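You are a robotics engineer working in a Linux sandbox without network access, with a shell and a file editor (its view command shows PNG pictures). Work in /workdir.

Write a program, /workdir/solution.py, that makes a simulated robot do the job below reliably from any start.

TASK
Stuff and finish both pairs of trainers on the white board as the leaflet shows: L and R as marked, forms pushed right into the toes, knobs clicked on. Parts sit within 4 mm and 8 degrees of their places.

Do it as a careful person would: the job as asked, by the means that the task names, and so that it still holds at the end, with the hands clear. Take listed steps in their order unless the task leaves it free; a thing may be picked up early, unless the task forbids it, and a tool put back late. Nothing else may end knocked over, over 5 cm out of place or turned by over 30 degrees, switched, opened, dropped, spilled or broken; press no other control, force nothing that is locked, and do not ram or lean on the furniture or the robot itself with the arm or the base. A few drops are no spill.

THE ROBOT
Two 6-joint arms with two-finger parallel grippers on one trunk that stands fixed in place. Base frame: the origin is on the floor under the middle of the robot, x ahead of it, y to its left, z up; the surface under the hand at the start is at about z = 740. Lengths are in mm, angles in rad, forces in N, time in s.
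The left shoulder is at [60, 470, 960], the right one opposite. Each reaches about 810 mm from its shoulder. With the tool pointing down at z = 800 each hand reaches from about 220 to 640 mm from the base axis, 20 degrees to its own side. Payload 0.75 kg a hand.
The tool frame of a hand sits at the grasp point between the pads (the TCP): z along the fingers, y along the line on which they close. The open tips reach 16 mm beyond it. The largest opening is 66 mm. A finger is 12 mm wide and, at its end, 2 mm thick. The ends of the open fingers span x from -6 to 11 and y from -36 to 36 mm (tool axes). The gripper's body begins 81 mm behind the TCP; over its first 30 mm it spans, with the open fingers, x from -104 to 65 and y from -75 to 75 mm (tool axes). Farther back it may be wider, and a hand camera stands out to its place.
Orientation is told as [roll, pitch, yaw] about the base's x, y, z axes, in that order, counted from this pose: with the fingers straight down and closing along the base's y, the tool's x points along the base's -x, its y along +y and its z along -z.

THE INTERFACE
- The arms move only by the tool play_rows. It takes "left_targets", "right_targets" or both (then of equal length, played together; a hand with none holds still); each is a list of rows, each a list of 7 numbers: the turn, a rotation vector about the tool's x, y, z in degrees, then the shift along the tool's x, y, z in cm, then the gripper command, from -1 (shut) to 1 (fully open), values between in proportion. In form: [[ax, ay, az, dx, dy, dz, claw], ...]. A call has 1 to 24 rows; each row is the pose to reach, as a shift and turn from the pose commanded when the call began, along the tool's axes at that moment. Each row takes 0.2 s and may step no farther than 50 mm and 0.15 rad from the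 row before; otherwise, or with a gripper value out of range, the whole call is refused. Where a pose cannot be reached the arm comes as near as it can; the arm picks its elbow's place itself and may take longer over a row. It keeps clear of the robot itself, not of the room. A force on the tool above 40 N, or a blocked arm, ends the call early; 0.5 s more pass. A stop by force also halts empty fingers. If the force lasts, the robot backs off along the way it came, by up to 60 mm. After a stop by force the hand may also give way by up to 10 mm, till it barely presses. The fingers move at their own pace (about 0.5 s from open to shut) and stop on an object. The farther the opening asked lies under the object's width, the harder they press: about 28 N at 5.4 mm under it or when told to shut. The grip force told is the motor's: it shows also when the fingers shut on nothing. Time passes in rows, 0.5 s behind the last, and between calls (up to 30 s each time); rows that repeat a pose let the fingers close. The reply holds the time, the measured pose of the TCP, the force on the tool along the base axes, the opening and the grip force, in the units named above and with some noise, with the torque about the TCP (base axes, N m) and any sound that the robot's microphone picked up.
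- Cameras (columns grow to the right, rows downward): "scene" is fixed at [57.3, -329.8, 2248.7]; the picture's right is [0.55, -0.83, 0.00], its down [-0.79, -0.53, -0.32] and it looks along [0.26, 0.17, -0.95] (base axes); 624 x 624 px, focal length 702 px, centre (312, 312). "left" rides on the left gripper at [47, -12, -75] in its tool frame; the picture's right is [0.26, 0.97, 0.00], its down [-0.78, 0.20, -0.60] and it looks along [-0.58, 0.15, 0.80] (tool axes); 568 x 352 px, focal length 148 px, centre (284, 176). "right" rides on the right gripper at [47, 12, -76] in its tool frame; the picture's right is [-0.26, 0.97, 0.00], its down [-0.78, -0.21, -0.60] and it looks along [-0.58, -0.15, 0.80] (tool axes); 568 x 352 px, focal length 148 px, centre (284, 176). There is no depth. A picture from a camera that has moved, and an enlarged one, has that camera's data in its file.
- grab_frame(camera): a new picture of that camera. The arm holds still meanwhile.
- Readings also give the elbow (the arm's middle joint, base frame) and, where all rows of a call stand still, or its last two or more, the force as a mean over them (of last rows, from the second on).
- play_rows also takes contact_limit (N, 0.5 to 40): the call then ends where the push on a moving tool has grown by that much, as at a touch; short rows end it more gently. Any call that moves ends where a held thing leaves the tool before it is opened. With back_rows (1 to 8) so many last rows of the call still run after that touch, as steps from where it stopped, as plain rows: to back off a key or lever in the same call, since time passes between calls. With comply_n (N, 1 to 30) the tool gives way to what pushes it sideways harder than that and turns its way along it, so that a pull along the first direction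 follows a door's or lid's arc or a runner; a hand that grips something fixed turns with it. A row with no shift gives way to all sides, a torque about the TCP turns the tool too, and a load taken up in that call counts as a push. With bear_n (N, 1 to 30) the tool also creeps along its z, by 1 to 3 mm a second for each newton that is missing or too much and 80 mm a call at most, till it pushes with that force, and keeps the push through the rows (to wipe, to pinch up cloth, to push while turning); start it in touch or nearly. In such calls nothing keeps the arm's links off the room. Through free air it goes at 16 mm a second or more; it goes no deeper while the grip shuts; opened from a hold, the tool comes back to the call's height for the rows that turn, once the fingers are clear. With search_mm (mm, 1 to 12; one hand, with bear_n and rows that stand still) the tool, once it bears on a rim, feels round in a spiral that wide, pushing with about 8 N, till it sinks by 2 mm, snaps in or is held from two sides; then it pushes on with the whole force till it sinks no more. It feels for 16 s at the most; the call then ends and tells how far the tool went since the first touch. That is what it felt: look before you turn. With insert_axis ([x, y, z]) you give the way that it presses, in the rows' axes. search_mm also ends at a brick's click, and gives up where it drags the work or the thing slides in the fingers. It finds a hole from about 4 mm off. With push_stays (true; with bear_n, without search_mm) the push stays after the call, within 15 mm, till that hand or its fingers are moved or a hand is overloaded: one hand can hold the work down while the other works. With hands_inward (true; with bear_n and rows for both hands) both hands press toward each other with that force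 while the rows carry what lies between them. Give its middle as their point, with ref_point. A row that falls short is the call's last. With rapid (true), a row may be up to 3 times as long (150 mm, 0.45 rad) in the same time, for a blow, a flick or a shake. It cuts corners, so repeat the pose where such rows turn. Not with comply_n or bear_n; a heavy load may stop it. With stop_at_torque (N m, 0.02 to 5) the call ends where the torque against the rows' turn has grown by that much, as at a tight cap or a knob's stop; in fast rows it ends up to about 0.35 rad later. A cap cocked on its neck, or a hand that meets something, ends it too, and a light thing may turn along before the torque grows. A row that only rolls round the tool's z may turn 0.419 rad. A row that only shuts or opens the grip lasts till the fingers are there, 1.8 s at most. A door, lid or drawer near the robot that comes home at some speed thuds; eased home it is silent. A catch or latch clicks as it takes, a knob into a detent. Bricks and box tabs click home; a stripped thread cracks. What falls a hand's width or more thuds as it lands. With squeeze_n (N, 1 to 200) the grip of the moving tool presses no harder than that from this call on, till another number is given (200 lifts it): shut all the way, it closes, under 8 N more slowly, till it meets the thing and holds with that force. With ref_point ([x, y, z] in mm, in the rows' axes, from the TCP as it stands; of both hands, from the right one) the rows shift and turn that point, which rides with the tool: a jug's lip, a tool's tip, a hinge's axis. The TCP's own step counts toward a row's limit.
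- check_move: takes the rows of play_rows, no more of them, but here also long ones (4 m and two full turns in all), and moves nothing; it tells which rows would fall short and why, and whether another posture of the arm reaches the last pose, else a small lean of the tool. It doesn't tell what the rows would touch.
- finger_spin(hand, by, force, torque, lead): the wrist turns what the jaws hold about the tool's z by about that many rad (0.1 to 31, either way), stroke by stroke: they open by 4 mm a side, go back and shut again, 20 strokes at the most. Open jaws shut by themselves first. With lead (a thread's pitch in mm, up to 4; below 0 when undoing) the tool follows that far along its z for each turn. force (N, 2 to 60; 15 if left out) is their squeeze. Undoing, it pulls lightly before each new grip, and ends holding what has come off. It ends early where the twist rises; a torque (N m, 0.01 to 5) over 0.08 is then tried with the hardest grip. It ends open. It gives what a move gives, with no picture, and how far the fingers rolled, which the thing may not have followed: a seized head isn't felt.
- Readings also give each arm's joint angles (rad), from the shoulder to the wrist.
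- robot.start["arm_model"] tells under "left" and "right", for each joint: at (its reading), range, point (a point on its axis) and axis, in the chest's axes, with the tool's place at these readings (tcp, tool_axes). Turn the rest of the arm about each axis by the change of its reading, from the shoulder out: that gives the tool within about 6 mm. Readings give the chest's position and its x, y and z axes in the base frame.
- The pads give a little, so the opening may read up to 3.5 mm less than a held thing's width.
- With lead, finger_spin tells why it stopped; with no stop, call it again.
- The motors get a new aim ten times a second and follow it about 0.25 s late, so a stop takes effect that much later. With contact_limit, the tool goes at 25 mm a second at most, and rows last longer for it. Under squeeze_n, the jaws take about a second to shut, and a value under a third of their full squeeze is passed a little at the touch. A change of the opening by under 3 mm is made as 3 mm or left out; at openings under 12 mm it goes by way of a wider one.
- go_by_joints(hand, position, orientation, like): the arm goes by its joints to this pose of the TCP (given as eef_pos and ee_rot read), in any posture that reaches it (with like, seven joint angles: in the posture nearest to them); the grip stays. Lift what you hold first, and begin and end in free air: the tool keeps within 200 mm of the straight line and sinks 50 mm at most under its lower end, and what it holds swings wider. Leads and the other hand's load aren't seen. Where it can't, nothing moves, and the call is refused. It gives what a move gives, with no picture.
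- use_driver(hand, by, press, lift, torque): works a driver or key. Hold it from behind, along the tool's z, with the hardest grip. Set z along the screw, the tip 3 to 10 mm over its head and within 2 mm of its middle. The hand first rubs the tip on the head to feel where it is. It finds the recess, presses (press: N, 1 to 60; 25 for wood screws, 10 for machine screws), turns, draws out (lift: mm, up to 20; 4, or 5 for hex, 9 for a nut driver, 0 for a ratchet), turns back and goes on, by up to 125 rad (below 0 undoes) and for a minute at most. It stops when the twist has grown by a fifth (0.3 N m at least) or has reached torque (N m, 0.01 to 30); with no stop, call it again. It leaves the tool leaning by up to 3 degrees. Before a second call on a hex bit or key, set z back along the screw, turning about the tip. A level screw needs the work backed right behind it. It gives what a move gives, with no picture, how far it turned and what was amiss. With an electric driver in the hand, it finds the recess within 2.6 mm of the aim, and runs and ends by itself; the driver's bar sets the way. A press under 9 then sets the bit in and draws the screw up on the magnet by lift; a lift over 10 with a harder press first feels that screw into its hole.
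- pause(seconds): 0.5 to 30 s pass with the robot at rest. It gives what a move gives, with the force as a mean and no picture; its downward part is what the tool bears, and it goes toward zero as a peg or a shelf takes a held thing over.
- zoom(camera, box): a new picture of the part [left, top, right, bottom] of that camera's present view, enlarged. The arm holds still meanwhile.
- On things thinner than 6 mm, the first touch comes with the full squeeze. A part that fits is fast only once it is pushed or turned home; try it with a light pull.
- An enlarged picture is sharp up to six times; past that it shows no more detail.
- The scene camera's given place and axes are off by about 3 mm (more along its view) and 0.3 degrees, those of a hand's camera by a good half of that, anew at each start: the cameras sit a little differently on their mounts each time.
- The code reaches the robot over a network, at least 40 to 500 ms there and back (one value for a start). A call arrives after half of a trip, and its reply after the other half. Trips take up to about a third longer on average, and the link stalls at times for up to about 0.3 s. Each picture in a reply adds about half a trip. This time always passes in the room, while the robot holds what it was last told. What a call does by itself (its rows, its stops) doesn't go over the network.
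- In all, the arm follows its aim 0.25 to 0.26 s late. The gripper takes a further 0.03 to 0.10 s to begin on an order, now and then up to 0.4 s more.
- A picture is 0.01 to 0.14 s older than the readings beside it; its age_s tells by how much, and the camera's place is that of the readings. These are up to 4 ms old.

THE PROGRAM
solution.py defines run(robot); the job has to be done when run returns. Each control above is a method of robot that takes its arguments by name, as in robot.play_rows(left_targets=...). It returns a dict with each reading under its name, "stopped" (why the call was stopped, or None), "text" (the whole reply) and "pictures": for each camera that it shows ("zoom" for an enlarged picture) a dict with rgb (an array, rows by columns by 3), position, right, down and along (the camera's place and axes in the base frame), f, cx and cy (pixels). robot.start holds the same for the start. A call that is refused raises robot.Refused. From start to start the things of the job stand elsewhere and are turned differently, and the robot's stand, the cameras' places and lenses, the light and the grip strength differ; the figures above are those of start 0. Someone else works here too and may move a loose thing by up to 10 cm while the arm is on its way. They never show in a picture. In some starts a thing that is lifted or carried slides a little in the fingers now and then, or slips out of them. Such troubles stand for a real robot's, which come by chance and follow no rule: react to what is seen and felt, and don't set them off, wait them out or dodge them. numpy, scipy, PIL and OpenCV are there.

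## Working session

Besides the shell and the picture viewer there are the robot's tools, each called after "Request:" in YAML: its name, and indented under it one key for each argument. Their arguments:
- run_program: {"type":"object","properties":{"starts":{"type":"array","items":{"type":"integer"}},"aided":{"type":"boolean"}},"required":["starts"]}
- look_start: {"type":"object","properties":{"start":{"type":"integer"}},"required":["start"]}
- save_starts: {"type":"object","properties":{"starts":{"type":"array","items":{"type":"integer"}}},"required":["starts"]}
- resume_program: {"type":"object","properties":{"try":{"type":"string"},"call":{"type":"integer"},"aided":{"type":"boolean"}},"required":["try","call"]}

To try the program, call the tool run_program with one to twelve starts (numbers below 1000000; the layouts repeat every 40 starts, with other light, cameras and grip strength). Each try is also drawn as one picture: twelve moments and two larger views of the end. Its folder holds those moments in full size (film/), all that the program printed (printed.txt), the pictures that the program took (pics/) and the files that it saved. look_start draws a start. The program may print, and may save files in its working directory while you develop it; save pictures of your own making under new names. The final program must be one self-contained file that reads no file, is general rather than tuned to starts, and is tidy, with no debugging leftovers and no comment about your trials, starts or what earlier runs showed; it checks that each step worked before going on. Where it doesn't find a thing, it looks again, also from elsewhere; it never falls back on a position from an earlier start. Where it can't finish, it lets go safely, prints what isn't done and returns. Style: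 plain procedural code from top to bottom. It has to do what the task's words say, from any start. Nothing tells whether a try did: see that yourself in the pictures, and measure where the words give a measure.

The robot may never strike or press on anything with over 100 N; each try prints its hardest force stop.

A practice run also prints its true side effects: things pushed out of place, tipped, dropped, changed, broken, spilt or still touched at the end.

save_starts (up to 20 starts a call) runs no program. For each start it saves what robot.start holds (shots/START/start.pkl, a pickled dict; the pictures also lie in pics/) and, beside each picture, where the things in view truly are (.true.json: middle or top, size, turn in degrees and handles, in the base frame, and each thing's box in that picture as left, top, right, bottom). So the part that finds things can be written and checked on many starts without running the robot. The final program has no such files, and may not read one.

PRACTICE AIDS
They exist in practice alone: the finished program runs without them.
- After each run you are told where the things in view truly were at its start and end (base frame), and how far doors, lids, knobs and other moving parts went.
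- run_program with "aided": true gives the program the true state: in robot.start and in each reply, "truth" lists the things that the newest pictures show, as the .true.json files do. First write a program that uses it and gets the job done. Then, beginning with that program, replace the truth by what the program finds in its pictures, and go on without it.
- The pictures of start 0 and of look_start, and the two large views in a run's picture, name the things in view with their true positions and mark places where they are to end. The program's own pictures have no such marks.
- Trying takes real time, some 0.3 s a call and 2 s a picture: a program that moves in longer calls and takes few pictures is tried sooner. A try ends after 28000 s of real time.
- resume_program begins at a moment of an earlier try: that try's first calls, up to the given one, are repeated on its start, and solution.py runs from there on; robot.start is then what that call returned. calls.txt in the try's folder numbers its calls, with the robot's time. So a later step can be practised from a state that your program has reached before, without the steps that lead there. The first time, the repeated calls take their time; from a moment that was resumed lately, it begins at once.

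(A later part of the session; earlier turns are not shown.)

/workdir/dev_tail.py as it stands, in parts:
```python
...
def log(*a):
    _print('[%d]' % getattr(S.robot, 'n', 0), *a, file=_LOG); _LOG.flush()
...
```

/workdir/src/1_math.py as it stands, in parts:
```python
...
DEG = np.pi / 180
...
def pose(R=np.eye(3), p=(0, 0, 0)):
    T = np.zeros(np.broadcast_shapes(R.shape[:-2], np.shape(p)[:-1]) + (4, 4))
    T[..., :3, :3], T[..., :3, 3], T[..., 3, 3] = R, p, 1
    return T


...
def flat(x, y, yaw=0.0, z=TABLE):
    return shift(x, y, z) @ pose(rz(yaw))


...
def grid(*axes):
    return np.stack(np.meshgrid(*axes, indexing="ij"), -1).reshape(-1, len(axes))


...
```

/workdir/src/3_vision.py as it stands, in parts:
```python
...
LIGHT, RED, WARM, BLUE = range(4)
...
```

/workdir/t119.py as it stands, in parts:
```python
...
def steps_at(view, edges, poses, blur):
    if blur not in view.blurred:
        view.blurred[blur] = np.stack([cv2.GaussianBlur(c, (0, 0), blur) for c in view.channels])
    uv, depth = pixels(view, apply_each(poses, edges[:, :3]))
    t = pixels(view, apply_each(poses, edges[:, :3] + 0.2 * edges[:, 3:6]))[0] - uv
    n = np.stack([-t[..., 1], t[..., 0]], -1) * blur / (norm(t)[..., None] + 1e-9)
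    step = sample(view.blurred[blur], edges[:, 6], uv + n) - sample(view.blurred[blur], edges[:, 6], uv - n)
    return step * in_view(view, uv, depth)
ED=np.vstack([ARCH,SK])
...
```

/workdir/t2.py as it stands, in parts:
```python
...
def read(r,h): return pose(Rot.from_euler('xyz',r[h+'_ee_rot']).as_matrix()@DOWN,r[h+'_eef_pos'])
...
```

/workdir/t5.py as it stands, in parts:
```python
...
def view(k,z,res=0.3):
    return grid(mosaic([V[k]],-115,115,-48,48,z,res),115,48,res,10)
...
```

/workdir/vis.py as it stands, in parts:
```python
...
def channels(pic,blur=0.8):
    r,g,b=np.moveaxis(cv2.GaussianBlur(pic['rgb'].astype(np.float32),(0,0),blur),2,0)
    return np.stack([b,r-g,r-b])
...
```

```bash
cd /workdir; cat > t120.py <<'E'
exec(open('/workdir/t119.py').read().split("def est(view,shoe,P):\n    view.blurred")[0])
def est(view,shoe,P):
    view.blurred={}
    view.channels[LIGHT] = 60 * np.log(cv2.GaussianBlur(view.rgb[..., 1:].sum(2), (0, 0), 1.2) + 10)
    g=grid(np.arange(30,53,.6),np.arange(-9,9.1,.6),np.arange(-6,6.1,2))
    x,y,yaw=g.T; poses=shoe.pose@flat(x,y,yaw*DEG,19)
    st=steps_at(view,ED,poses,P['b']); sc=np.log1p(abs(st)/P['cap']).mean(1)-P['pr']*yaw**2; k=sc.argmax()
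    return np.r_[g[k],sc.max(),sc.max()/np.median(sc)]
exec("if __name__"+open('/workdir/t118.py').read().split("if __name__")[1])
E
python3 t120.py "[dict(b=b,cap=cap,pr=pr) for b in (1,2) for cap in (2,) for pr in (0,.002,.005)]"; python3 t120.py "[dict(b=1,cap=2,pr=.002)]" v
```

```text
{'b': 1, 'cap': 2, 'pr': 0} 112 bad 12 mean [-0.32 -0.59 -0.38] sd [0.62 1.13 1.13] 0.11s
{'b': 1, 'cap': 2, 'pr': 0.002} 112 bad 10 mean [-0.29 -0.51 -0.3 ] sd [0.63 1.15 1.14] 0.11s
{'b': 1, 'cap': 2, 'pr': 0.005} 112 bad 10 mean [-0.31 -0.47 -0.25] sd [0.64 1.12 1.11] 0.11s
{'b': 2, 'cap': 2, 'pr': 0} 112 bad 10 mean [-0.36 -0.62 -0.39] sd [0.64 1.3  1.27] 0.11s
{'b': 2, 'cap': 2, 'pr': 0.002} 112 bad 11 mean [-0.36 -0.6  -0.38] sd [0.65 1.3  1.27] 0.11s
{'b': 2, 'cap': 2, 'pr': 0.005} 112 bad 13 mean [-0.36 -0.58 -0.34] sd [0.66 1.3  1.27] 0.11s
old 105 [0.15 0.06 0.16] [0.56 0.65 0.7 ] 0
{'b': 1, 'cap': 2, 'pr': 0.002} 112 bad 10 mean [-0.29 -0.51 -0.3 ] sd [0.63 1.15 1.14] 0.12s
   start200/v0198 [39.6   5.4   2.    2.09  2.93] [39.8  3.3 -0. ] [39.1  2.6  0. ]
   start200/v0220 [45.   -2.4   0.    1.99  3.32] [45.3  0.4  3.2] [45.   1.3  3. ]
   start200/v0324 [39.6  -0.6   2.    2.11  2.62] None [39.8 -3.4 -1. ]
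   start201/v0661 [39.6  -2.4   0.    2.2   3.37] [39.5 -0.2  2. ] [40.   0.1  3. ]
   start203/v0655 [39.6   4.8   6.    2.11  1.99] [40.1  1.5  2.1] [40.   1.4  2. ]
   start204/v0546 [45.   -1.2  -2.    2.29  3.36] [47.   0.7 -0.6] [45.9  1.7  1. ]
   start204/v0648 [39.   -2.4   0.    2.47  3.14] None [39.1 -0.9  2. ]
   start204/v0651 [38.4  -2.4   0.    2.51  2.88] None [39.1 -0.9  2. ]
   start212/v0863 [38.4  -4.8  -2.    1.84  1.97] [39.3 -2.   1.3] [38.9 -1.7  0. ]
   start213/v0264 [42.6   0.6  -2.    2.21  3.03] None [42.1  1.8 -1. ]
   start213/v0502 [47.4   0.6  -6.    2.09  3.69] None [48.1  2.  -5. ]
   start214/v0488 [45.    6.    4.    1.97  2.17] None [45.   3.5  2. ]
   start214/v0491 [45.    5.4   4.    2.14  2.53] None [45.   3.5  2. ]
   start215/v0692 [45.6  -0.6   2.    2.01  3.92] [45.9  1.1  3.3] [46.   2.1  3. ]
   start219/v0431 [45.6  -2.4  -4.    2.2   3.44] [46.8 -0.3 -1.6] [47.   0.1 -2. ]
   start219/v0732 [43.8  -0.    0.    2.29  3.68] [44.4  1.7  2. ] [44.9  3.1  3. ]
   start246/v0401 [39.6  -1.2   2.    2.09  2.28] None None
   start253/v0261 [39.6   2.4  -2.    2.12  2.99] None None
   start253/v0791 [39.6  -0.6   4.    2.32  3.42] None None
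   start253/v0838 [43.2   1.8   4.    2.33  3.77] None None
   start253/v0863 [45.    1.2   6.    2.31  3.95] None None
   start258/v0505 [38.4  -0.    2.    2.15  2.21] None None
   start258/v0530 [43.2   2.4   0.    2.15  2.39] None None
   start258/v0533 [43.2   2.4   0.    2.31  2.71] None None
   start22/v0407 [49.8   4.2  -6.    1.51  1.58] None None
   start22/v0439 [49.8   8.4   0.    1.52  1.64] None None
   start22/v0457 [49.8   5.4   0.    1.57  1.68] None None
   start22/v0460 [47.4   7.8  -6.    1.66  1.66] None None
   start298/v0674 [40.8  5.4  4.   1.9  2.2] None None
   start298/v0677 [40.2   5.4   4.    2.09  2.43] None None
   start298/v0699 [45.6   4.8   2.    2.04  2.41] None None
   start298/v0702 [45.    5.4   2.    2.16  2.6 ] None None
old 105 [0.15 0.06 0.16] [0.56 0.65 0.7 ] 0
```

```bash
cd /workdir; ls; wc -l src/*; cat build.sh; cat j.sh
```

```text
__pycache__
bak
build.sh
d.sh
dev.py
dev_tail.py
dry.py
ed.py
exp
exp.py
inc.py
j.sh
k.sh
kin.py
last.py
lg.sh
lib0.py
models.py
mv.py
mvp.py
n.sh
off.py
pics
runs
sh.py
shots
solution.py
src
start0
t1.py
t10.py
t100.py
t101.py
t102.py
t103.py
t104.py
t105.py
t106.py
t107.py
t108.py
t109.py
t11.py
t110.py
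t111.py
t112.py
t113.py
t114.py
t115.py
t116.py
t117.py
t118.py
t119.py
t12.py
t120.py
t2.py
t20.py
t21.py
t22.py
t23.py
t3.py
t30.py
t31.py
t32.py
t4.py
t40.py
t41.py
t42.py
t43.py
t44.py
t45.py
t46.py
t47.py
t48.py
t49.py
t5.py
t50.py
t51.py
t52.py
t53.py
t54.py
t55.py
t56.py
t57.py
t58.py
t59.py
t6.py
t60.py
t61.py
t62.py
t63.py
t64.py
t65.py
t66.py
t67.py
t68.py
t7.py
t70.py
t71.py
t72.py
t73.py
t8.py
t80.py
t81.py
t82.py
t83.py
t84.py
t85.py
t86.py
t87.py
t88.py
t89.py
t9.py
t90.py
t91.py
t92.py
t93.py
t94.py
t95.py
t96.py
t97.py
t98.py
util.py
vis.py
w
x.sh
  163 src/1_math.py
  172 src/2_arm.py
  305 src/3_vision.py
  399 src/4_things.py
  107 src/5_room.py
  306 src/6_plan.py
  299 src/7_go.py
  401 src/8_job.py
 2152 total
#!/bin/bash
# ./build.sh exp/NAME.py -> solution.py (development build);  ./build.sh -> final build
cd /workdir
if [ -n "$1" ]; then cat src/*.py dev_tail.py "$1" > solution.py; else cat src/*.py > solution.py; fi
python3 -m py_compile solution.py && wc -l solution.py
#!/bin/bash
# ./j.sh [STOP] [RUN STEP] : development build of the whole job
cd /workdir
if [ -n "$2" ]; then R="('$2', $3)"; grep "CHECKPOINT $(printf %02d $3) " runs/$2/log.txt; else R=None; fi
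(echo "RESUME = $R; STOP = ${1:-99}; FORCE_AIDED = True"; cat exp/job.py) > /tmp/e.py; ./build.sh /tmp/e.py
```

```bash
cd /workdir; cat src/8_job*
```

```text
# ---------------------------------------------------------------- the steps
# Each of them does one round of work and tells whether the step is done.

PAIRS = (("black", "L"), ("black", "R"), ("orange", "L"), ("orange", "R"))


def the(kind, *which):
    if not known(kind, *which):
        raise Trouble("the %s is not to be seen" % " ".join([*which, kind]))
    return known(kind, *which)[0]


def shoe_of(bay):
    return the("shoe", *PAIRS[bay])


def is_near(T, goal, distance, angle):
    return norm((T - goal)[:2, 3]) < distance and abs(wrap(heading(T) - heading(goal))) < angle


def in_the_way(thing, T):
    """The loose things that take up room which the thing needs at pose T."""
    needed = set(zip(*cells_of(apply(T, SOLID[thing.kind]))))
    return [other for other in S.things if other is not thing and not other.placed and other.kind != "card"
            and len(needed.intersection(zip(*cells_of(solid_of(other))))) > 8]


def steady(bay):
    """Whether the shoe still stands firm where it is worked on. If not, it is brought back there."""
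    shoe = shoe_of(bay)
    if is_near(shoe.pose, S.stands[bay], 16, 10 * DEG) and shoe.pose[2, 2] > np.cos(3 * DEG):
        return True
    shift_to(shoe, [from_over(S.stands[bay])])
    return False


def seat_shoe(bay):
    """Bring a shoe to its bay, look at it there and set it right."""
    shoe, goal = shoe_of(bay), bay_pose(bay)
    S.stands[bay] = goal
    for other in in_the_way(shoe, goal):
        spots = resting_places(other, room_without(other), other.pose)
        shift_to(other, [spot for spot in spots if spot.path[-1][2, 3] == TABLE])
        return False
    leg = plan(shoe, [from_over(goal)])
    if leg is None:
        raise Trouble("no way is free for the %s" % name_of(shoe))
    go_over(leg)
    shoe.placed = is_near(shoe.pose, goal, min(1.5 + 0.15 * shoe.resets, 2.8), 2.5 * DEG) and sits_level(shoe.pose)
    shoe.resets = 0 if shoe.placed else shoe.resets + 1
    if shoe.placed:
        return True
    if is_near(shoe.pose, goal, 10, 6 * DEG):
        take(leg, 12)
        set_down(leg, goal)
    else:
        fetch(leg)
        set_down(leg, leg.path[-1])
    return False


def pass_ahead():
    """Move the orange left shoe to its own side now, if the black pair would bar its way."""
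    shoe, second, goal = shoe_of(2), shoe_of(1), bay_pose(2)
    now, second.pose = second.pose, bay_pose(1)
    later = plan(shoe, [from_over(goal)])
    second.pose, y = now, (inv(S.board) @ shoe.pose)[1, 3]
    if y < -230 or y > 230 and later is not None and later.cost < 6:
        return True
    spots = [spot for spot in resting_places(shoe, room_without(shoe), goal)
             if is_near(spot.path[-1], S.board @ shift(y=-350), 130, 35 * DEG)]
    return not spots or plan(shoe, spots) is None or shift_to(shoe, spots)


def leg_for(kind, places, bay):
    """The next leg for a form or knob for a bay, shared out so that the later bays are served well too."""
    the(kind)
    shoes = [shoe_of(i) for i in range(bay, 4)]
    legs = [[plan(thing, places(shoe), shoe) for thing in known(kind)] for shoe in shoes]
    costs = np.array([[40 if leg is None else leg.cost for leg in row] for row in legs], float)
    costs[0] = 1.2 * costs[0] - 1000
    return legs[0][linear_sum_assignment(costs)[1][0]]


def aim_anew(leg, shoe):
    """Look past the held thing at the shoe that it goes into, and correct its path."""
    path = inv(shoe.pose) @ leg.path
    if not sight(leg.hand, shoe, 4):
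        reach(leg.hand, shoe.pose @ shift(-80, 0, 25) @ path[0] @ leg.grip)
        confirm(leg.hand, shoe)
        reach(leg.hand, shoe.pose @ path[0] @ leg.grip)
    leg.path = shoe.pose @ path


def bring_near(bay):
    """Stand the shoe beside the board if it cannot be stuffed well in its bay."""
    shoe, _ = shoe_of(bay), the("form")
    cost = stuffing_cost(shoe, shoe.pose) - 2 * REGRIP if shoe.placed else np.inf
    spots = [spot for spot in work_places(shoe) if spot.cost < cost] if cost > 0 else []
    if np.isfinite(cost) and (not spots or plan(shoe, spots) is None):
        return True
    shoe.placed = False
    arrived, S.stands[bay] = shift_to(shoe, spots), shoe.pose
    return arrived and sits_level(shoe.pose) and any(is_near(shoe.pose, spot.path[-1], 8, 8 * DEG) for spot in spots)


def put_form(bay):
    """Slip a form into the shoe, round end first."""
    if bay in S.stuffed or not steady(bay):
        return bay in S.stuffed
    shoe, leg = shoe_of(bay), leg_for("form", form_places, bay)
    if not advance(leg):
        return False
    aim_anew(leg, shoe)
    path = leg.path @ leg.grip
    settle(leg.hand, path[0])
    press(leg.hand, *path[1:], step=5)
    if apart(where(leg.hand), path[-1]) > 8 or S.arm[leg.hand].width < 40:
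        press(leg.hand, *path[-2::-1], step=6)
        raise Trouble("the form does not go into the %s" % name_of(shoe))
    forget(leg.thing)
    S.stuffed.add(bay)
    let_go(leg, leg.path[-1], leg.path[0])
    return True


def fingers_into(shoe, choices):
    """Bring shut fingers over the collar; gives the hand and its path in the shoe."""
    cost, hand, path = plan_fingers(shoe, choices)
    if not np.isfinite(cost):
        raise Trouble("no hand gets into the %s" % name_of(shoe))
    reach(hand, shoe.pose @ path[0], 0)
    confirm(hand, shoe)
    return hand, path


def fingertip(shoe, T):
    return (inv(shoe.pose) @ T @ TIP)[:3, 3]


def steer(hand, shoe, path):
    """Follow poses in a shoe one by one, working off what the fingers drift aside. Gives the poses reached."""
    aside, reached = 0.0, []
    for T in path:
        press(hand, shoe.pose @ shift(y=aside) @ T, step=3)
        reached.append(where(hand))
        aside = np.clip(aside + 0.7 * ((T @ TIP)[1, 3] - fingertip(shoe, reached[-1])[1]), -2.5, 2.5)
    return reached


def look_into(shoe):
    """The form's pose in the shoe as it is seen from behind, or None."""
    for aside in (0, 12 * DEG):
        turn, lean = grid((0, -12, 12), (15, 28)).T * DEG
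        hand = go_to_look(shoe.pose @ pose(rz(turn)) @ tool((-60, 0, 120), 0.0, lean), 3 * abs(abs(turn) - aside))
        if hand is not None and sight(hand, shoe):
            form = form_in(look(hand, box_corners(shoe.pose, (-25, -22, 15), (0, 22, 50))), shoe)
            if form is not None:
                return form
    return None


def check_form(bay):
    """Look for a form that the fingers do not feel. If it is not in the shoe, another one has to go in."""
    if look_into(shoe_of(bay)) is None:
        S.stuffed.discard(bay)
        raise Trouble("no form is in the %s" % name_of(shoe_of(bay)))
    S.felt.add(bay)
    return False


def drag_form(bay):
    """Stroke the form forward until the fingers drop in behind it, and push it under the tongue."""
    if not (put_form(bay) and steady(bay)):
        return False
    shoe = shoe_of(bay)
    hand, (outside, over, down, ahead, up, *push) = fingers_into(shoe, STROKES)
    bias = np.sin(2 * (bearing(hand, shoe.pose[:3, 3]) - heading(shoe.pose)))
    drift = OUTWARD[shoe.side] * np.clip(5 - 6 * OUTWARD[shoe.side] * bias, 1, 9)
    aside = drift - 4 * bias
    for _ in range(16):
        glide(hand, shoe.pose @ over, step=9)
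        press(hand, shoe.pose @ down, step=4)
        start = fingertip(shoe, where(hand))
        if start[2] < 47 and bay not in S.felt:
            glide(hand, shoe.pose @ outside)
            return check_form(bay)
        S.felt.add(bay)
        if start[2] < 47:
            steer(hand, shoe, push)
            glide(hand, shoe.pose @ up, shoe.pose @ outside, step=8)
            return True
        press(hand, shoe.pose @ shift(y=aside) @ ahead, step=16)
        aside -= np.clip(0.7 * ((fingertip(shoe, where(hand)) - start)[1] - drift), -2, 2)
        glide(hand, shoe.pose @ up, step=8)
        sight(hand, shoe)
    glide(hand, shoe.pose @ outside)
    raise Trouble("the form does not move in the %s" % name_of(shoe))


def push_form(bay):
    """Push the form into the toe and look at it. The first push stops short, and the next is aimed by what is seen."""
    if not steady(bay):
        return False
    shoe = shoe_of(bay)
    meet, depth, drift = S.pushes.get(bay, FIRST_PUSH)
    hand, path = fingers_into(shoe, [push_steps(meet, depth, drift)])
    press(hand, *shoe.pose @ path[1:3], step=6)
    if fingertip(shoe, where(hand))[2] > 47:
        glide(hand, shoe.pose @ path[0])
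        drag_form(bay)
        return False
    press(hand, shoe.pose @ path[3], step=4)
    sight(hand, shoe)
    press(hand, *shoe.pose @ path[4:6], step=3)
    reached = steer(hand, shoe, path[6:13]) if fingertip(shoe, where(hand))[2] < 33 else [where(hand)]
    press(hand, *shoe.pose @ path[13:], step=6)
    glide(hand, shoe.pose @ path[0], step=9)
    confirm(hand, shoe)
    deepest = max(fingertip(shoe, T)[0] for T in reached)
    felt, form = FORM_AHEAD + FORM_GAIN * deepest, look_into(shoe)
    short = FORM_HOME - (felt if form is None else min(form[0, 3], felt + 6))
    drift = 2 if form is None else np.clip(OUTWARD[shoe.side] * (33 * heading(form) - 1.9 * form[1, 3]), -4, 5)
    depth = np.clip(deepest + short / FORM_GAIN + 0.7, depth + 0.7, min(depth + 4.5, -4))
    S.pushes[bay] = np.clip(deepest - 0.5, -18, depth - 2), depth, drift
    return short < 1.4


def click_knob(bay):
    """Set a knob on the shoe's post and press until it is heard to snap."""
    if bay in S.knobbed or not steady(bay):
        return bay in S.knobbed
    shoe, leg = shoe_of(bay), leg_for("knob", knob_places, bay)
    if not advance(leg):
        return False
    aim_anew(leg, shoe)
    end, S.snapped = leg.path[-1], False
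    T = lower_into(leg, end, apply(shoe.pose, POST)[2] + 0.4)
    for beyond in (22, 30, 38, 46):
        if not S.snapped:
            press(leg.hand, shift(z=-beyond) @ T, step=4)
    press(leg.hand, shift(z=1) @ where(leg.hand), step=12)
    if not S.snapped:
        glide(leg.hand, leg.path[0] @ leg.grip, step=6)
        raise Trouble("the knob does not click on the %s" % name_of(shoe))
    forget(leg.thing)
    S.knobbed.add(bay)
    shoe.knob = True
    let_go(leg, end, shift(z=HOVER) @ end)
    return True


def hang_ring(colour):
    """Lower a ring over its peg, let go and look at it."""
    ring, rest = the("ring", colour), S.board @ shift(*PEGS[colour], BOARD_TOP)
    ring.placed = apart(ring.pose, rest) < 6
    if not ring.placed:
        leg = plan(ring, ring_places(colour))
        if advance(leg):
            lower_into(leg, leg.path[-1], TABLE + PEG_TOP)
            let_go(leg, rest, leg.path[0])
            confirm(leg.hand, ring)
    return ring.placed


def ease_stand(kind, *which):
    """Shift the card's stand a little if a ring, or the card itself, cannot be brought home well as it stands."""
    card, thing = the("card"), the(kind, *which)
    places = card_places() if thing is card else ring_places(thing.colour)
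    S.stand_was = card.pose if S.stand_was is None else S.stand_was
    cost = cost_with(card, card.pose, thing, places)
    if cost < 7 or not in_stand(card):
        return True
    spots = [from_over(T, cost_with(card, T, thing, places)) for T in stand_poses(card, S.stand_was)]
    spots = [spot for spot in spots if spot.cost < cost - 2]
    return not spots or plan(card, spots, grips=stand_grips()) is None or shift_to(card, spots, stand_grips())


def depth_in_mouth(leg):
    """How deep the held card is seen to reach into the slot. It can slide and swivel in the fingers."""
    measure_grip(leg)
    points = apply(inv(S.board) @ where(leg.hand) @ inv(leg.grip), SOLID["card"])
    foot = points[points[:, 2] < SLOT_TOP - 1]
    return SLOT_TOP - foot[:, 2].min() if len(foot) and abs(foot[:, 0].mean() - SLOT) < 4.5 else 0.0


def put_card(card):
    """Lower the card into the slot. A tipped one is slid to the end wall, so that it drops in when let go."""
    places = card_places()
    leg = plan(card, places)
    if not advance(leg):
        return
    hand, paths = leg.hand, np.stack([spot.path for spot in places], 1)
    for aside in SPIRAL[:10]:
        measure_grip(leg)
        costs = path_costs(hand, room_without(card), paths @ leg.grip, leg.grips.parting) + [spot.cost for spot in places]
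        if not np.isfinite(costs.min()):
            break
        over, end = paths[:, costs.argmin()]
        glide(hand, over @ leg.grip)
        arrived = dip(leg, shift(0.7) @ aside @ end, TABLE + SLOT_TOP + 1)
        if depth_in_mouth(leg) > (1 if arrived else 4.5):
            swing = np.clip(0.1 * end[1, 2], -0.006, 0.006)
            press(hand, nudge(np.r_[0, 0, swing, 0, 0, 0], shoulder(hand)) @ where(hand), step=2)
            return let_go(leg, where(hand) @ inv(leg.grip), over)
        glide(hand, shift(z=(over - end)[2, 3]) @ where(hand), step=6)
    raise Trouble("the card does not go into the slot as it is held")


def nudge_card(card):
    """Push the card upright with shut fingers."""
    cost, hand, (over, behind, pushed) = plan_nudge(card)
    if not np.isfinite(cost):
        raise Trouble("no hand gets behind the card")
    reach(hand, over, 0)
    glide(hand, behind)
    press(hand, pushed, step=2)
    glide(hand, behind, over, step=6)


def slot_card():
    """Look at the card if it is at the slot, and put it in or help it down as needed."""
    card = the("card")
    if not in_stand(card):
        toward, lean, back = grid((-30, -15, 0, 15, 30), (35, 45, 55), (80, 110, 140)).T
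        hand = go_to_look(slot_pose() @ tool((0, 0, 75), toward * DEG, lean * DEG) @ shift(z=-back), back / 60)
        if hand is None:
            raise Trouble("no hand gets a view of the slot")
        confirm(hand, card)
    in_slot = inv(slot_pose()) @ card.pose
    card.placed = not in_stand(card) and in_slot[2, 3] < 4 and in_slot[2, 2] > np.cos(7.5 * DEG)
    if not card.placed:
        (nudge_card if in_slot[0, 2] < -7 * DEG and not in_stand(card) else put_card)(card)
    return card.placed


def review(bay):
    """Check from above that a shoe has stayed in its place, and set it right if not."""
    shoe = shoe_of(bay)
    park(*SIDE)
    seen = locate(look("scene", solid_of(shoe)), shoe, 7)
    return seen and is_near(shoe.pose, bay_pose(bay), 2.8, 4 * DEG) or seat_shoe(bay)


def get_ready():
    S.room = bare_room()
    for hand in SIDE:
        calibrate(hand)
    survey()
    return True


def list_steps():
    """The job in the leaflet's order: what is to be done, the step and its arguments."""
    names = ["the %s %s trainer" % pair for pair in PAIRS]
    steps = [("finding the parts", get_ready)]
    for bay, name in enumerate(names):
        steps += [("making way", pass_ahead)] * (bay == 1) + [(name + " in its bay", seat_shoe, bay)]
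    for bay, name in enumerate(names):
        steps += [("a form in the toe of " + name, step, bay)
                  for step in (bring_near, put_form, drag_form, push_form, seat_shoe)]
    for bay, name in enumerate(names):
        steps += [("a knob on " + name, step, bay) for step in (click_knob, seat_shoe)]
    for colour in PEGS:
        steps += [("making way", ease_stand, "ring", colour), ("the %s ring on its peg" % colour, hang_ring, colour)]
    steps += [("making way", ease_stand, "card"), ("the card in its slot", slot_card)]
    return steps + [("a last look at " + name, review, bay) for bay, name in enumerate(names)]


def persist(step, *arguments, recover=None):
    """Repeat a step until it is done, recovering after trouble. Tells whether it got done."""
    troubles, muddled = 0, False
    for _ in range(18):
        try:
            if muddled and recover:
                recover()
            muddled = False
            if step(*arguments):
                return True
        except (Trouble, S.robot.Refused, np.linalg.LinAlgError, cv2.error) as trouble:
            print("Trouble:", trouble)
            troubles, muddled = troubles + 1, True
            if troubles > 6:
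                break
    return False


def run(robot):
    start_arms(robot)
    start_cameras()
    S.things, S.missed_at, S.stand_was = [], None, None
    S.stuffed, S.felt, S.knobbed, S.stands, S.pushes = set(), set(), set(), {}, {}
    steps = list_steps()
    if persist(find_board):
        while steps and persist(*steps[0][1:], recover=survey):
            steps.pop(0)
        if not persist(clear_hands) and persist(unload):
            persist(clear_hands)
    print("Not done: " + "; ".join(dict.fromkeys(step[0] for step in steps)) if steps else "All done.")
```

```bash
cd /workdir; cat src/3_vision.py; cat t120.py
```

```text
# ---------------------------------------------------------------- pictures

LIGHT, RED, WARM, BLUE = range(4)
PLATE = (176.0, 841.0)


def camera_pose(picture):
    R = np.array([picture["right"], picture["down"], picture["along"]], float).T
    return pose(Rotation.from_matrix(R).as_matrix(), picture["position"])


def make_view(picture, place):
    """A picture with its camera's true pose and the colour channels in which edges are sought."""
    rgb = np.asarray(picture["rgb"]).astype(np.float32)
    r, g, b = np.moveaxis(cv2.GaussianBlur(rgb, (0, 0), 0.8), 2, 0)
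    return SimpleNamespace(rgb=rgb, place=place, f=picture["f"], centre=np.array([picture["cx"], picture["cy"]]) - 0.5,
                           size=np.array(rgb.shape[1::-1]), channels=np.stack([b, r - g, r - b, b - g]),
                           free=np.ones(rgb.shape[:2], bool), blurred={})


def pixels(view, points):
    """Where points of the base frame show in a view, and how far ahead of it they are."""
    P = apply(inv(view.place), points)
    return view.f * P[..., :2] / np.maximum(P[..., 2:], 1e-3) + view.centre, P[..., 2]


def in_view(view, uv, depth):
    u, v = np.moveaxis(np.clip(uv, 0, view.size - 1).astype(int), -1, 0)
    return (depth > 15) & (uv > 2).all(-1) & (uv < view.size - 3).all(-1) & view.free[v, u]


def sample(channels, which, uv):
    height, width = channels.shape[1:]
    u, v = np.clip(uv[..., 0], 0, width - 1), np.clip(uv[..., 1], 0, height - 1) + height * which
    return cv2.remap(channels.reshape(-1, width), u.astype(np.float32), v.astype(np.float32), cv2.INTER_LINEAR)


def from_above(view, frame, half, grain):
    """The view laid flat on the plane of a frame: colours, where they are valid, and each cell's place."""
    x, y = np.meshgrid(np.arange(half[0], -half[0] - 1e-6, -grain), np.arange(half[1], -half[1] - 1e-6, -grain),
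                       indexing="ij")
    points = apply(frame, np.stack([x, y, 0 * x], -1))
    uv, depth = pixels(view, points)
    valid = in_view(view, uv, depth)
    uv = np.clip(uv, -1, view.size).astype(np.float32)
    return cv2.remap(view.rgb, uv[..., 0], uv[..., 1], cv2.INTER_LINEAR), valid, points


def zoom_box(whole, points):
    """The box of a camera's view that holds the points, or None if they are not in it."""
    uv, depth = pixels(whole, points)
    if (depth < 15).all():
        return None
    uv = np.clip(uv[depth >= 15], 0, whole.size)
    half = np.clip(np.max(np.ptp(uv, axis=0) / whole.size), 1 / 6, 1) * whole.size / 2
    middle = np.clip((uv.min(0) + uv.max(0)) / 2, half, whole.size - half)
    return [int(round(v)) for v in np.r_[middle - half, middle + half]]


FINGER = np.array([[x, y, z] for z, xs, thick in ((17, (-3, 10), 3.5), (-50, (-27, 35), 33))
                   for x in xs for y in (-1, thick)], float)


def hide(view, points):
    """Mark what lies behind the hull of the points as not seen."""
    hull = cv2.convexHull(np.clip(pixels(view, points)[0], -2e4, 2e4).astype(np.int32))
    view.free &= cv2.fillConvexPoly(np.zeros(view.free.shape, np.uint8), hull, 1) == 0


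def mask_fingers(view, width):
    for side in (1, -1):
        hide(view, apply(view.hand, (FINGER + [0, width / 2, 0]) * [1, side, 1]))


def mask_arms(view):
    cube = grid((-1, 1), (-1, 1), (-1, 1))
    hide(view, grid((0, PLATE[0]), (-590, 590), PLATE[1:]))
    for hand, arm in S.arm.items():
        joints = [shoulder(hand) - [0, 0, 150], shoulder(hand), elbow(hand, arm.q), apply(arm.read, [0, 0, -HAND])]
        for a, b, girth in zip(joints, joints[1:], (70, 45, 35)):
            hide(view, np.vstack([a + girth * cube, b + girth * cube]))
        hide(view, apply(arm.read, np.vstack([grid((-105, 60), (-75, 75), (-75, -140)), grid([0], (-36, 36), (16, -200))])))


def look(camera, points=None):
    """A new view from a camera, enlarged on the given points."""
    whole = S.whole[camera]
    whole.place = S.scene_place if camera == "scene" else where(camera) @ true_seat(camera)
    box = None if points is None else zoom_box(whole, points)
    if box is None or box[2] - box[0] > 0.95 * whole.size[0]:
        picture = S.robot.grab_frame(camera=camera)["pictures"][camera]
    else:
        picture = S.robot.zoom(camera=camera, box=box)["pictures"]["zoom"]
    view = make_view(picture, whole.place)
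    if camera != "scene":
        view.q, view.hand = S.arm[camera].q, where(camera)
        mask_fingers(view, S.arm[camera].width)
    return view


def look_over_table():
    """One fine view of the table, pieced together from evenly exposed enlargements of the scene camera."""
    whole = look("scene")
    uv = pixels(whole, apply(S.board, grid(np.arange(-240, 300, 20), np.arange(-620, 621, 20), (0, 90))))[0]
    rgb, tile = np.zeros((*3 * whole.size[::-1], 3), np.float32), whole.size // 3
    for cell in grid(range(3), range(3)):
        if (uv // tile == cell).all(1).sum() > 3:
            box, (left, top) = np.r_[cell * tile, cell * tile + tile], cell * whole.size
            part = S.robot.zoom(camera="scene", box=box.tolist())["pictures"]["zoom"]["rgb"]
            gain = whole.rgb[box[1]:box[3], box[0]:box[2]].mean((0, 1)) / np.mean(part, (0, 1))
            rgb[top:top + whole.size[1], left:left + whole.size[0]] = gain * part
    cx, cy = 3 * (whole.centre + 0.5)
    view = make_view(dict(rgb=rgb, f=3 * whole.f, cx=cx, cy=cy), whole.place)
    view.free = rgb.any(2)
    mask_arms(view)
    return view


# ---------------------------------------------------------------- edge models
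# An edge is a row: point, tangent, channel. The channel grows toward the tangent's right.

def chain(points, step=4.0, channel=LIGHT):
    rows = []
    points = np.asarray(points, float)
        length = norm(b - a)
        n = max(1, round(length / step))
        rows += [np.r_[a + (b - a) * (i + 0.5) / n, (b - a) / length, channel] for i in range(n)]
    return np.array(rows)


def polygon(xy, z, step=4.0, sign=1, channel=LIGHT):
    """A level polygon whose channel is lower inside (sign 1) or higher inside (sign -1)."""
    P = np.c_[xy, np.full(len(xy), z)]
    if sign * np.cross(P, np.roll(P, -1, 0))[:, 2].sum() < 0:
        P = P[::-1]
    return chain(np.vstack([P, P[:1]]), step, channel)


def circle(centre, radius, n=24, sign=1, channel=LIGHT):
    a = sign * np.arange(n) * 2 * np.pi / n
    c, s, zero = np.cos(a), np.sin(a), np.zeros(n)
    return np.c_[centre + radius * np.c_[c, s, zero], -sign * s, sign * c, zero, zero + channel]


def rectangle(x, y, half_x, half_y):
    return np.array([[-1, -1], [1, -1], [1, 1], [-1, 1]]) * [half_x, half_y] + [x, y]


def moved(T, edges):
    return np.c_[apply(T, edges[:, :3]), edges[:, 3:6] @ T[:3, :3].T, edges[:, 6]]


def project_edges(view, edges):
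    uv, depth = pixels(view, edges[:, :3])
    t = pixels(view, edges[:, :3] + 0.2 * edges[:, 3:6])[0] - uv
    t /= norm(t)[:, None] + 1e-9
    return uv, np.c_[t[:, 1], -t[:, 0]] * -1, in_view(view, uv, depth)


def find_edges(view, edges, reach):
    """For each model edge, the nearest strong step in the picture along its normal."""
    uv, n, visible = project_edges(view, edges)
    s = np.arange(-reach - 1, reach + 1.01, 0.5)
    profile = sample(view.channels, edges[:, 6:], uv[:, None] + s[:, None] * n[:, None])
    g, s = profile[:, 2:] - profile[:, :-2], s[1:-1]
    i, j = np.clip(np.argmax(g * np.exp(-0.5 * (s / reach) ** 2), 1), 1, len(s) - 2), np.arange(len(edges))
    a, b, c = g[j, i - 1], g[j, i], g[j, i + 1]
    offset = s[i] + 0.5 * np.clip(0.5 * (a - c) / np.minimum(a - 2 * b + c, -1e-6), -1, 1)
    weight = np.clip(b / 10, 0, 1) * (b > 1.8) * (b >= a) * (b >= c) * visible
    return uv + offset[:, None] * n, n, weight, visible


def align(views, model, start, doubt, reaches=(10, 6, 4, 3, 2, 2), centre=None):
    """Refine the pose of a model on the edges in the views.

    model(view, pose) gives edges in the thing's frame; doubt is how far the start may be off
    (three turns about centre, three shifts). Gives the pose, the number of edges that were met,
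    their share of those in view, and the information matrix.
    """
    centre = start[:3, 3] if centre is None else centre
    d, prior = np.zeros(6), np.diag(np.asarray(doubt, float) ** -2)
    for reach in reaches:
        T = nudge(d, centre) @ start
        shapes = [model(view, T) for view in views]
        hits = [find_edges(view, moved(T, edges), reach) for view, edges in zip(views, shapes)]
        scale = 0.25 * reach
        for _ in range(3):
            T = nudge(d, centre) @ start
            info, pull, met, shown = np.zeros((6, 6)), np.zeros(6), 0, 0
            for view, edges, (uv, n, weight, visible) in zip(views, shapes, hits):
                P = apply(T, edges[:, :3])
                now, depth = pixels(view, P)
                miss = np.sum((uv - now) * n, 1) * visible
                G = np.c_[view.f * n, -np.sum(n * (now - view.centre), 1)] / np.maximum(depth, 15)[:, None]
                G = G @ view.place[:3, :3].T * visible[:, None]
                J = np.c_[np.cross(P - centre - d[3:], G), G]
                k = weight / (1 + (miss / scale) ** 2) / max(1, scale) ** 2
                info, pull = info + J.T @ (J * k[:, None]), pull + J.T @ (k * miss)
                met, shown = met + np.sum((weight > 0) & (abs(miss) < 0.6 * reach)), shown + visible.sum()
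            d = d + np.linalg.solve(info + prior, pull - prior @ d)
    return SimpleNamespace(pose=nudge(d, centre) @ start, met=met, shown=shown, share=met / max(shown, 1), info=info)


def rate(view, edges, poses, blur):
    """How well the edges lie on steps in the picture, at each of the poses."""
    if blur not in view.blurred:
        view.blurred[blur] = np.stack([cv2.GaussianBlur(c, (0, 0), blur) for c in view.channels])
    uv, depth = pixels(view, apply_each(poses, edges[:, :3]))
    t = pixels(view, apply_each(poses, edges[:, :3] + 0.2 * edges[:, 3:6]))[0] - uv
    n = np.stack([-t[..., 1], t[..., 0]], -1) * blur / (norm(t)[..., None] + 1e-9)
    step = sample(view.blurred[blur], edges[:, 6], uv + n) - sample(view.blurred[blur], edges[:, 6], uv - n)
    return (np.clip(step, -10, 25) * in_view(view, uv, depth)).mean(1)


# ---------------------------------------------------------------- the board

FLOOR, TOP = 9.0, 17.0
BAY_FLOOR, BOARD_TOP = 8.0, 16.0
BAY_Y = (150.0, 50.0, -50.0, -150.0)
SLOT, SLOT_TOP, PEG_TOP = 119.0, 31.0, 36.0
PEGS = {"black": (-110.0, 100.0), "orange": (-110.0, -100.0)}
GLYPH = {"L": [np.array([[17.3, 12], [-17.3, 12], [-17.3, -13.7], [-11.9, -13.7], [-11.9, 5], [17.3, 5]])],
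         "R": [np.array([[16.6, 14.2], [-16.7, 14.2], [-16.7, 7.4], [-3.9, 7.4], [-3.9, -1], [-16.7, -8.9],
                         [-16.7, -16.3], [-3, -7.5], [-0.7, -11.5], [3.8, -14.5], [8.9, -14.7], [13.3, -12.5],
                         [15.6, -9], [16.6, -4.6]]),
               np.array([[11.3, 7.5], [11.3, -2.8], [10.9, -5.4], [8.7, -7.7], [4.2, -7.7], [2.4, -6.3],
                         [1.3, -4.3], [1.3, 7.5]])]}


def letter(name, x, y, z, scale, step=4.0):
    return np.vstack([polygon(xy * scale + [x, y], z, step, 1 - 2 * i) for i, xy in enumerate(GLYPH[name])])


def board_edges():
    parts = []
    for name, y in zip("LRLR", BAY_Y):
        parts += [polygon(rectangle(-34, y, 25, 15), FLOOR, 5), letter(name, 41, y, FLOOR + 0.2, 1),
                  letter(name, -116.1, y, TOP + 0.1, 0.5, 3)]
    for s in (1, -1):
        parts += [chain([[128.1 * s, 190 * s, TOP], [128.1 * s, -190 * s, TOP]], 8),
                  chain([[-116 * s, 202.1 * s, TOP], [116 * s, 202.1 * s, TOP]], 8)]
    return np.vstack(parts)


BOARD = board_edges()


def spot_board(view):
    """The board's rough pose, by matching a drawing of it to the view laid flat."""
    grain = 2.5
    drawing = np.ones((int(250 / grain), int(396 / grain), 3), np.float32)
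    for i, (name, y) in enumerate(zip("LRLR", BAY_Y)):
        shapes = [(rectangle(-34, y, 25, 15), (0.85, 0.35, 0.15) if i > 1 else (0.2, 0.2, 0.2)),
                  (GLYPH[name][0] + [41, y], (0.2, 0.2, 0.2))]
        for xy, colour in shapes:
            cells = (np.array(drawing.shape[1::-1]) - 1) / 2 - xy[:, ::-1] / grain
            cv2.fillPoly(drawing, [np.round(cells).astype(np.int32)], colour)
    found = []
    for yaw in np.arange(-12, 13, 3) * DEG:
        rgb, _, points = from_above(view, flat(520, 0, yaw, TABLE + FLOOR), (350, 500), grain)
        score = cv2.matchTemplate(rgb, drawing, cv2.TM_CCOEFF_NORMED)
        i, j = np.unravel_index(score.argmax(), score.shape)
        found.append((score.max(), *points[i + len(drawing) // 2, j + drawing.shape[1] // 2, :2], yaw))
    return flat(*max(found)[1:])


def box_corners(T, low, high):
    return apply(T, grid(*zip(low, high)))


def fix_board(rough):
    """Fix the board's pose near a rough one and correct the scene camera's place on it."""
    view = look("scene", box_corners(rough, (-150, -220, 0), (150, 220, 20)))
    fit = align([view], lambda *_: BOARD, rough, [0.004, 0.004, 0.05, 8, 8, 4], (14, 10, 6, 4, 3, 2, 2))
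    if fit.met < 250 or fit.share < 0.55:
        return False
    S.board = flat(*fit.pose[:2, 3], heading(fit.pose))
    S.scene_place = S.board @ inv(fit.pose) @ S.scene_place
    return True


def sight_board(hand, view, span):
    """Locate the hand's camera on the board, seeking over span rad, and refit the arm's errors."""
    eye, start = view.place[:3, 3], S.board
    if span:
        steps = np.arange(-span, span + 1e-6, 0.014)
        turns = grid(steps, steps, steps[::2]) @ view.place[:3, :3].T
        poses = np.array([nudge(np.r_[w, 0, 0, 0], eye) @ start for w in turns])
        start = poses[rate(view, BOARD[::3], poses, 3).argmax()]
    fit = align([view], lambda *_: BOARD, start, [0.05] * 3 + [15] * 3, (14, 10, 6, 4, 3, 2, 2), eye)
    if fit.met < 110 or fit.share < 0.6:
        return False
    spread = np.linalg.inv(fit.info) * 0.3 + np.diag([0.0012] * 3 + [0.3] * 3) ** 2
    S.arm[hand].sightings.append((view.q, S.board @ inv(fit.pose) @ view.place, np.linalg.inv(np.linalg.cholesky(spread))))
    fit_errors(hand)
    return True


def start_cameras():
    pictures = S.robot.start["pictures"]
    S.whole = {name: make_view(pictures[name], camera_pose(pictures[name])) for name in ("scene", *SIDE)}
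    S.scene_place = S.whole["scene"].place
exec(open('/workdir/t119.py').read().split("def est(view,shoe,P):\n    view.blurred")[0])
def est(view,shoe,P):
    view.blurred={}
    view.channels[LIGHT] = 60 * np.log(cv2.GaussianBlur(view.rgb[..., 1:].sum(2), (0, 0), 1.2) + 10)
    g=grid(np.arange(30,53,.6),np.arange(-9,9.1,.6),np.arange(-6,6.1,2))
    x,y,yaw=g.T; poses=shoe.pose@flat(x,y,yaw*DEG,19)
    st=steps_at(view,ED,poses,P['b']); sc=np.log1p(abs(st)/P['cap']).mean(1)-P['pr']*yaw**2; k=sc.argmax()
    return np.r_[g[k],sc.max(),sc.max()/np.median(sc)]
exec("if __name__"+open('/workdir/t118.py').read().split("if __name__")[1])
```

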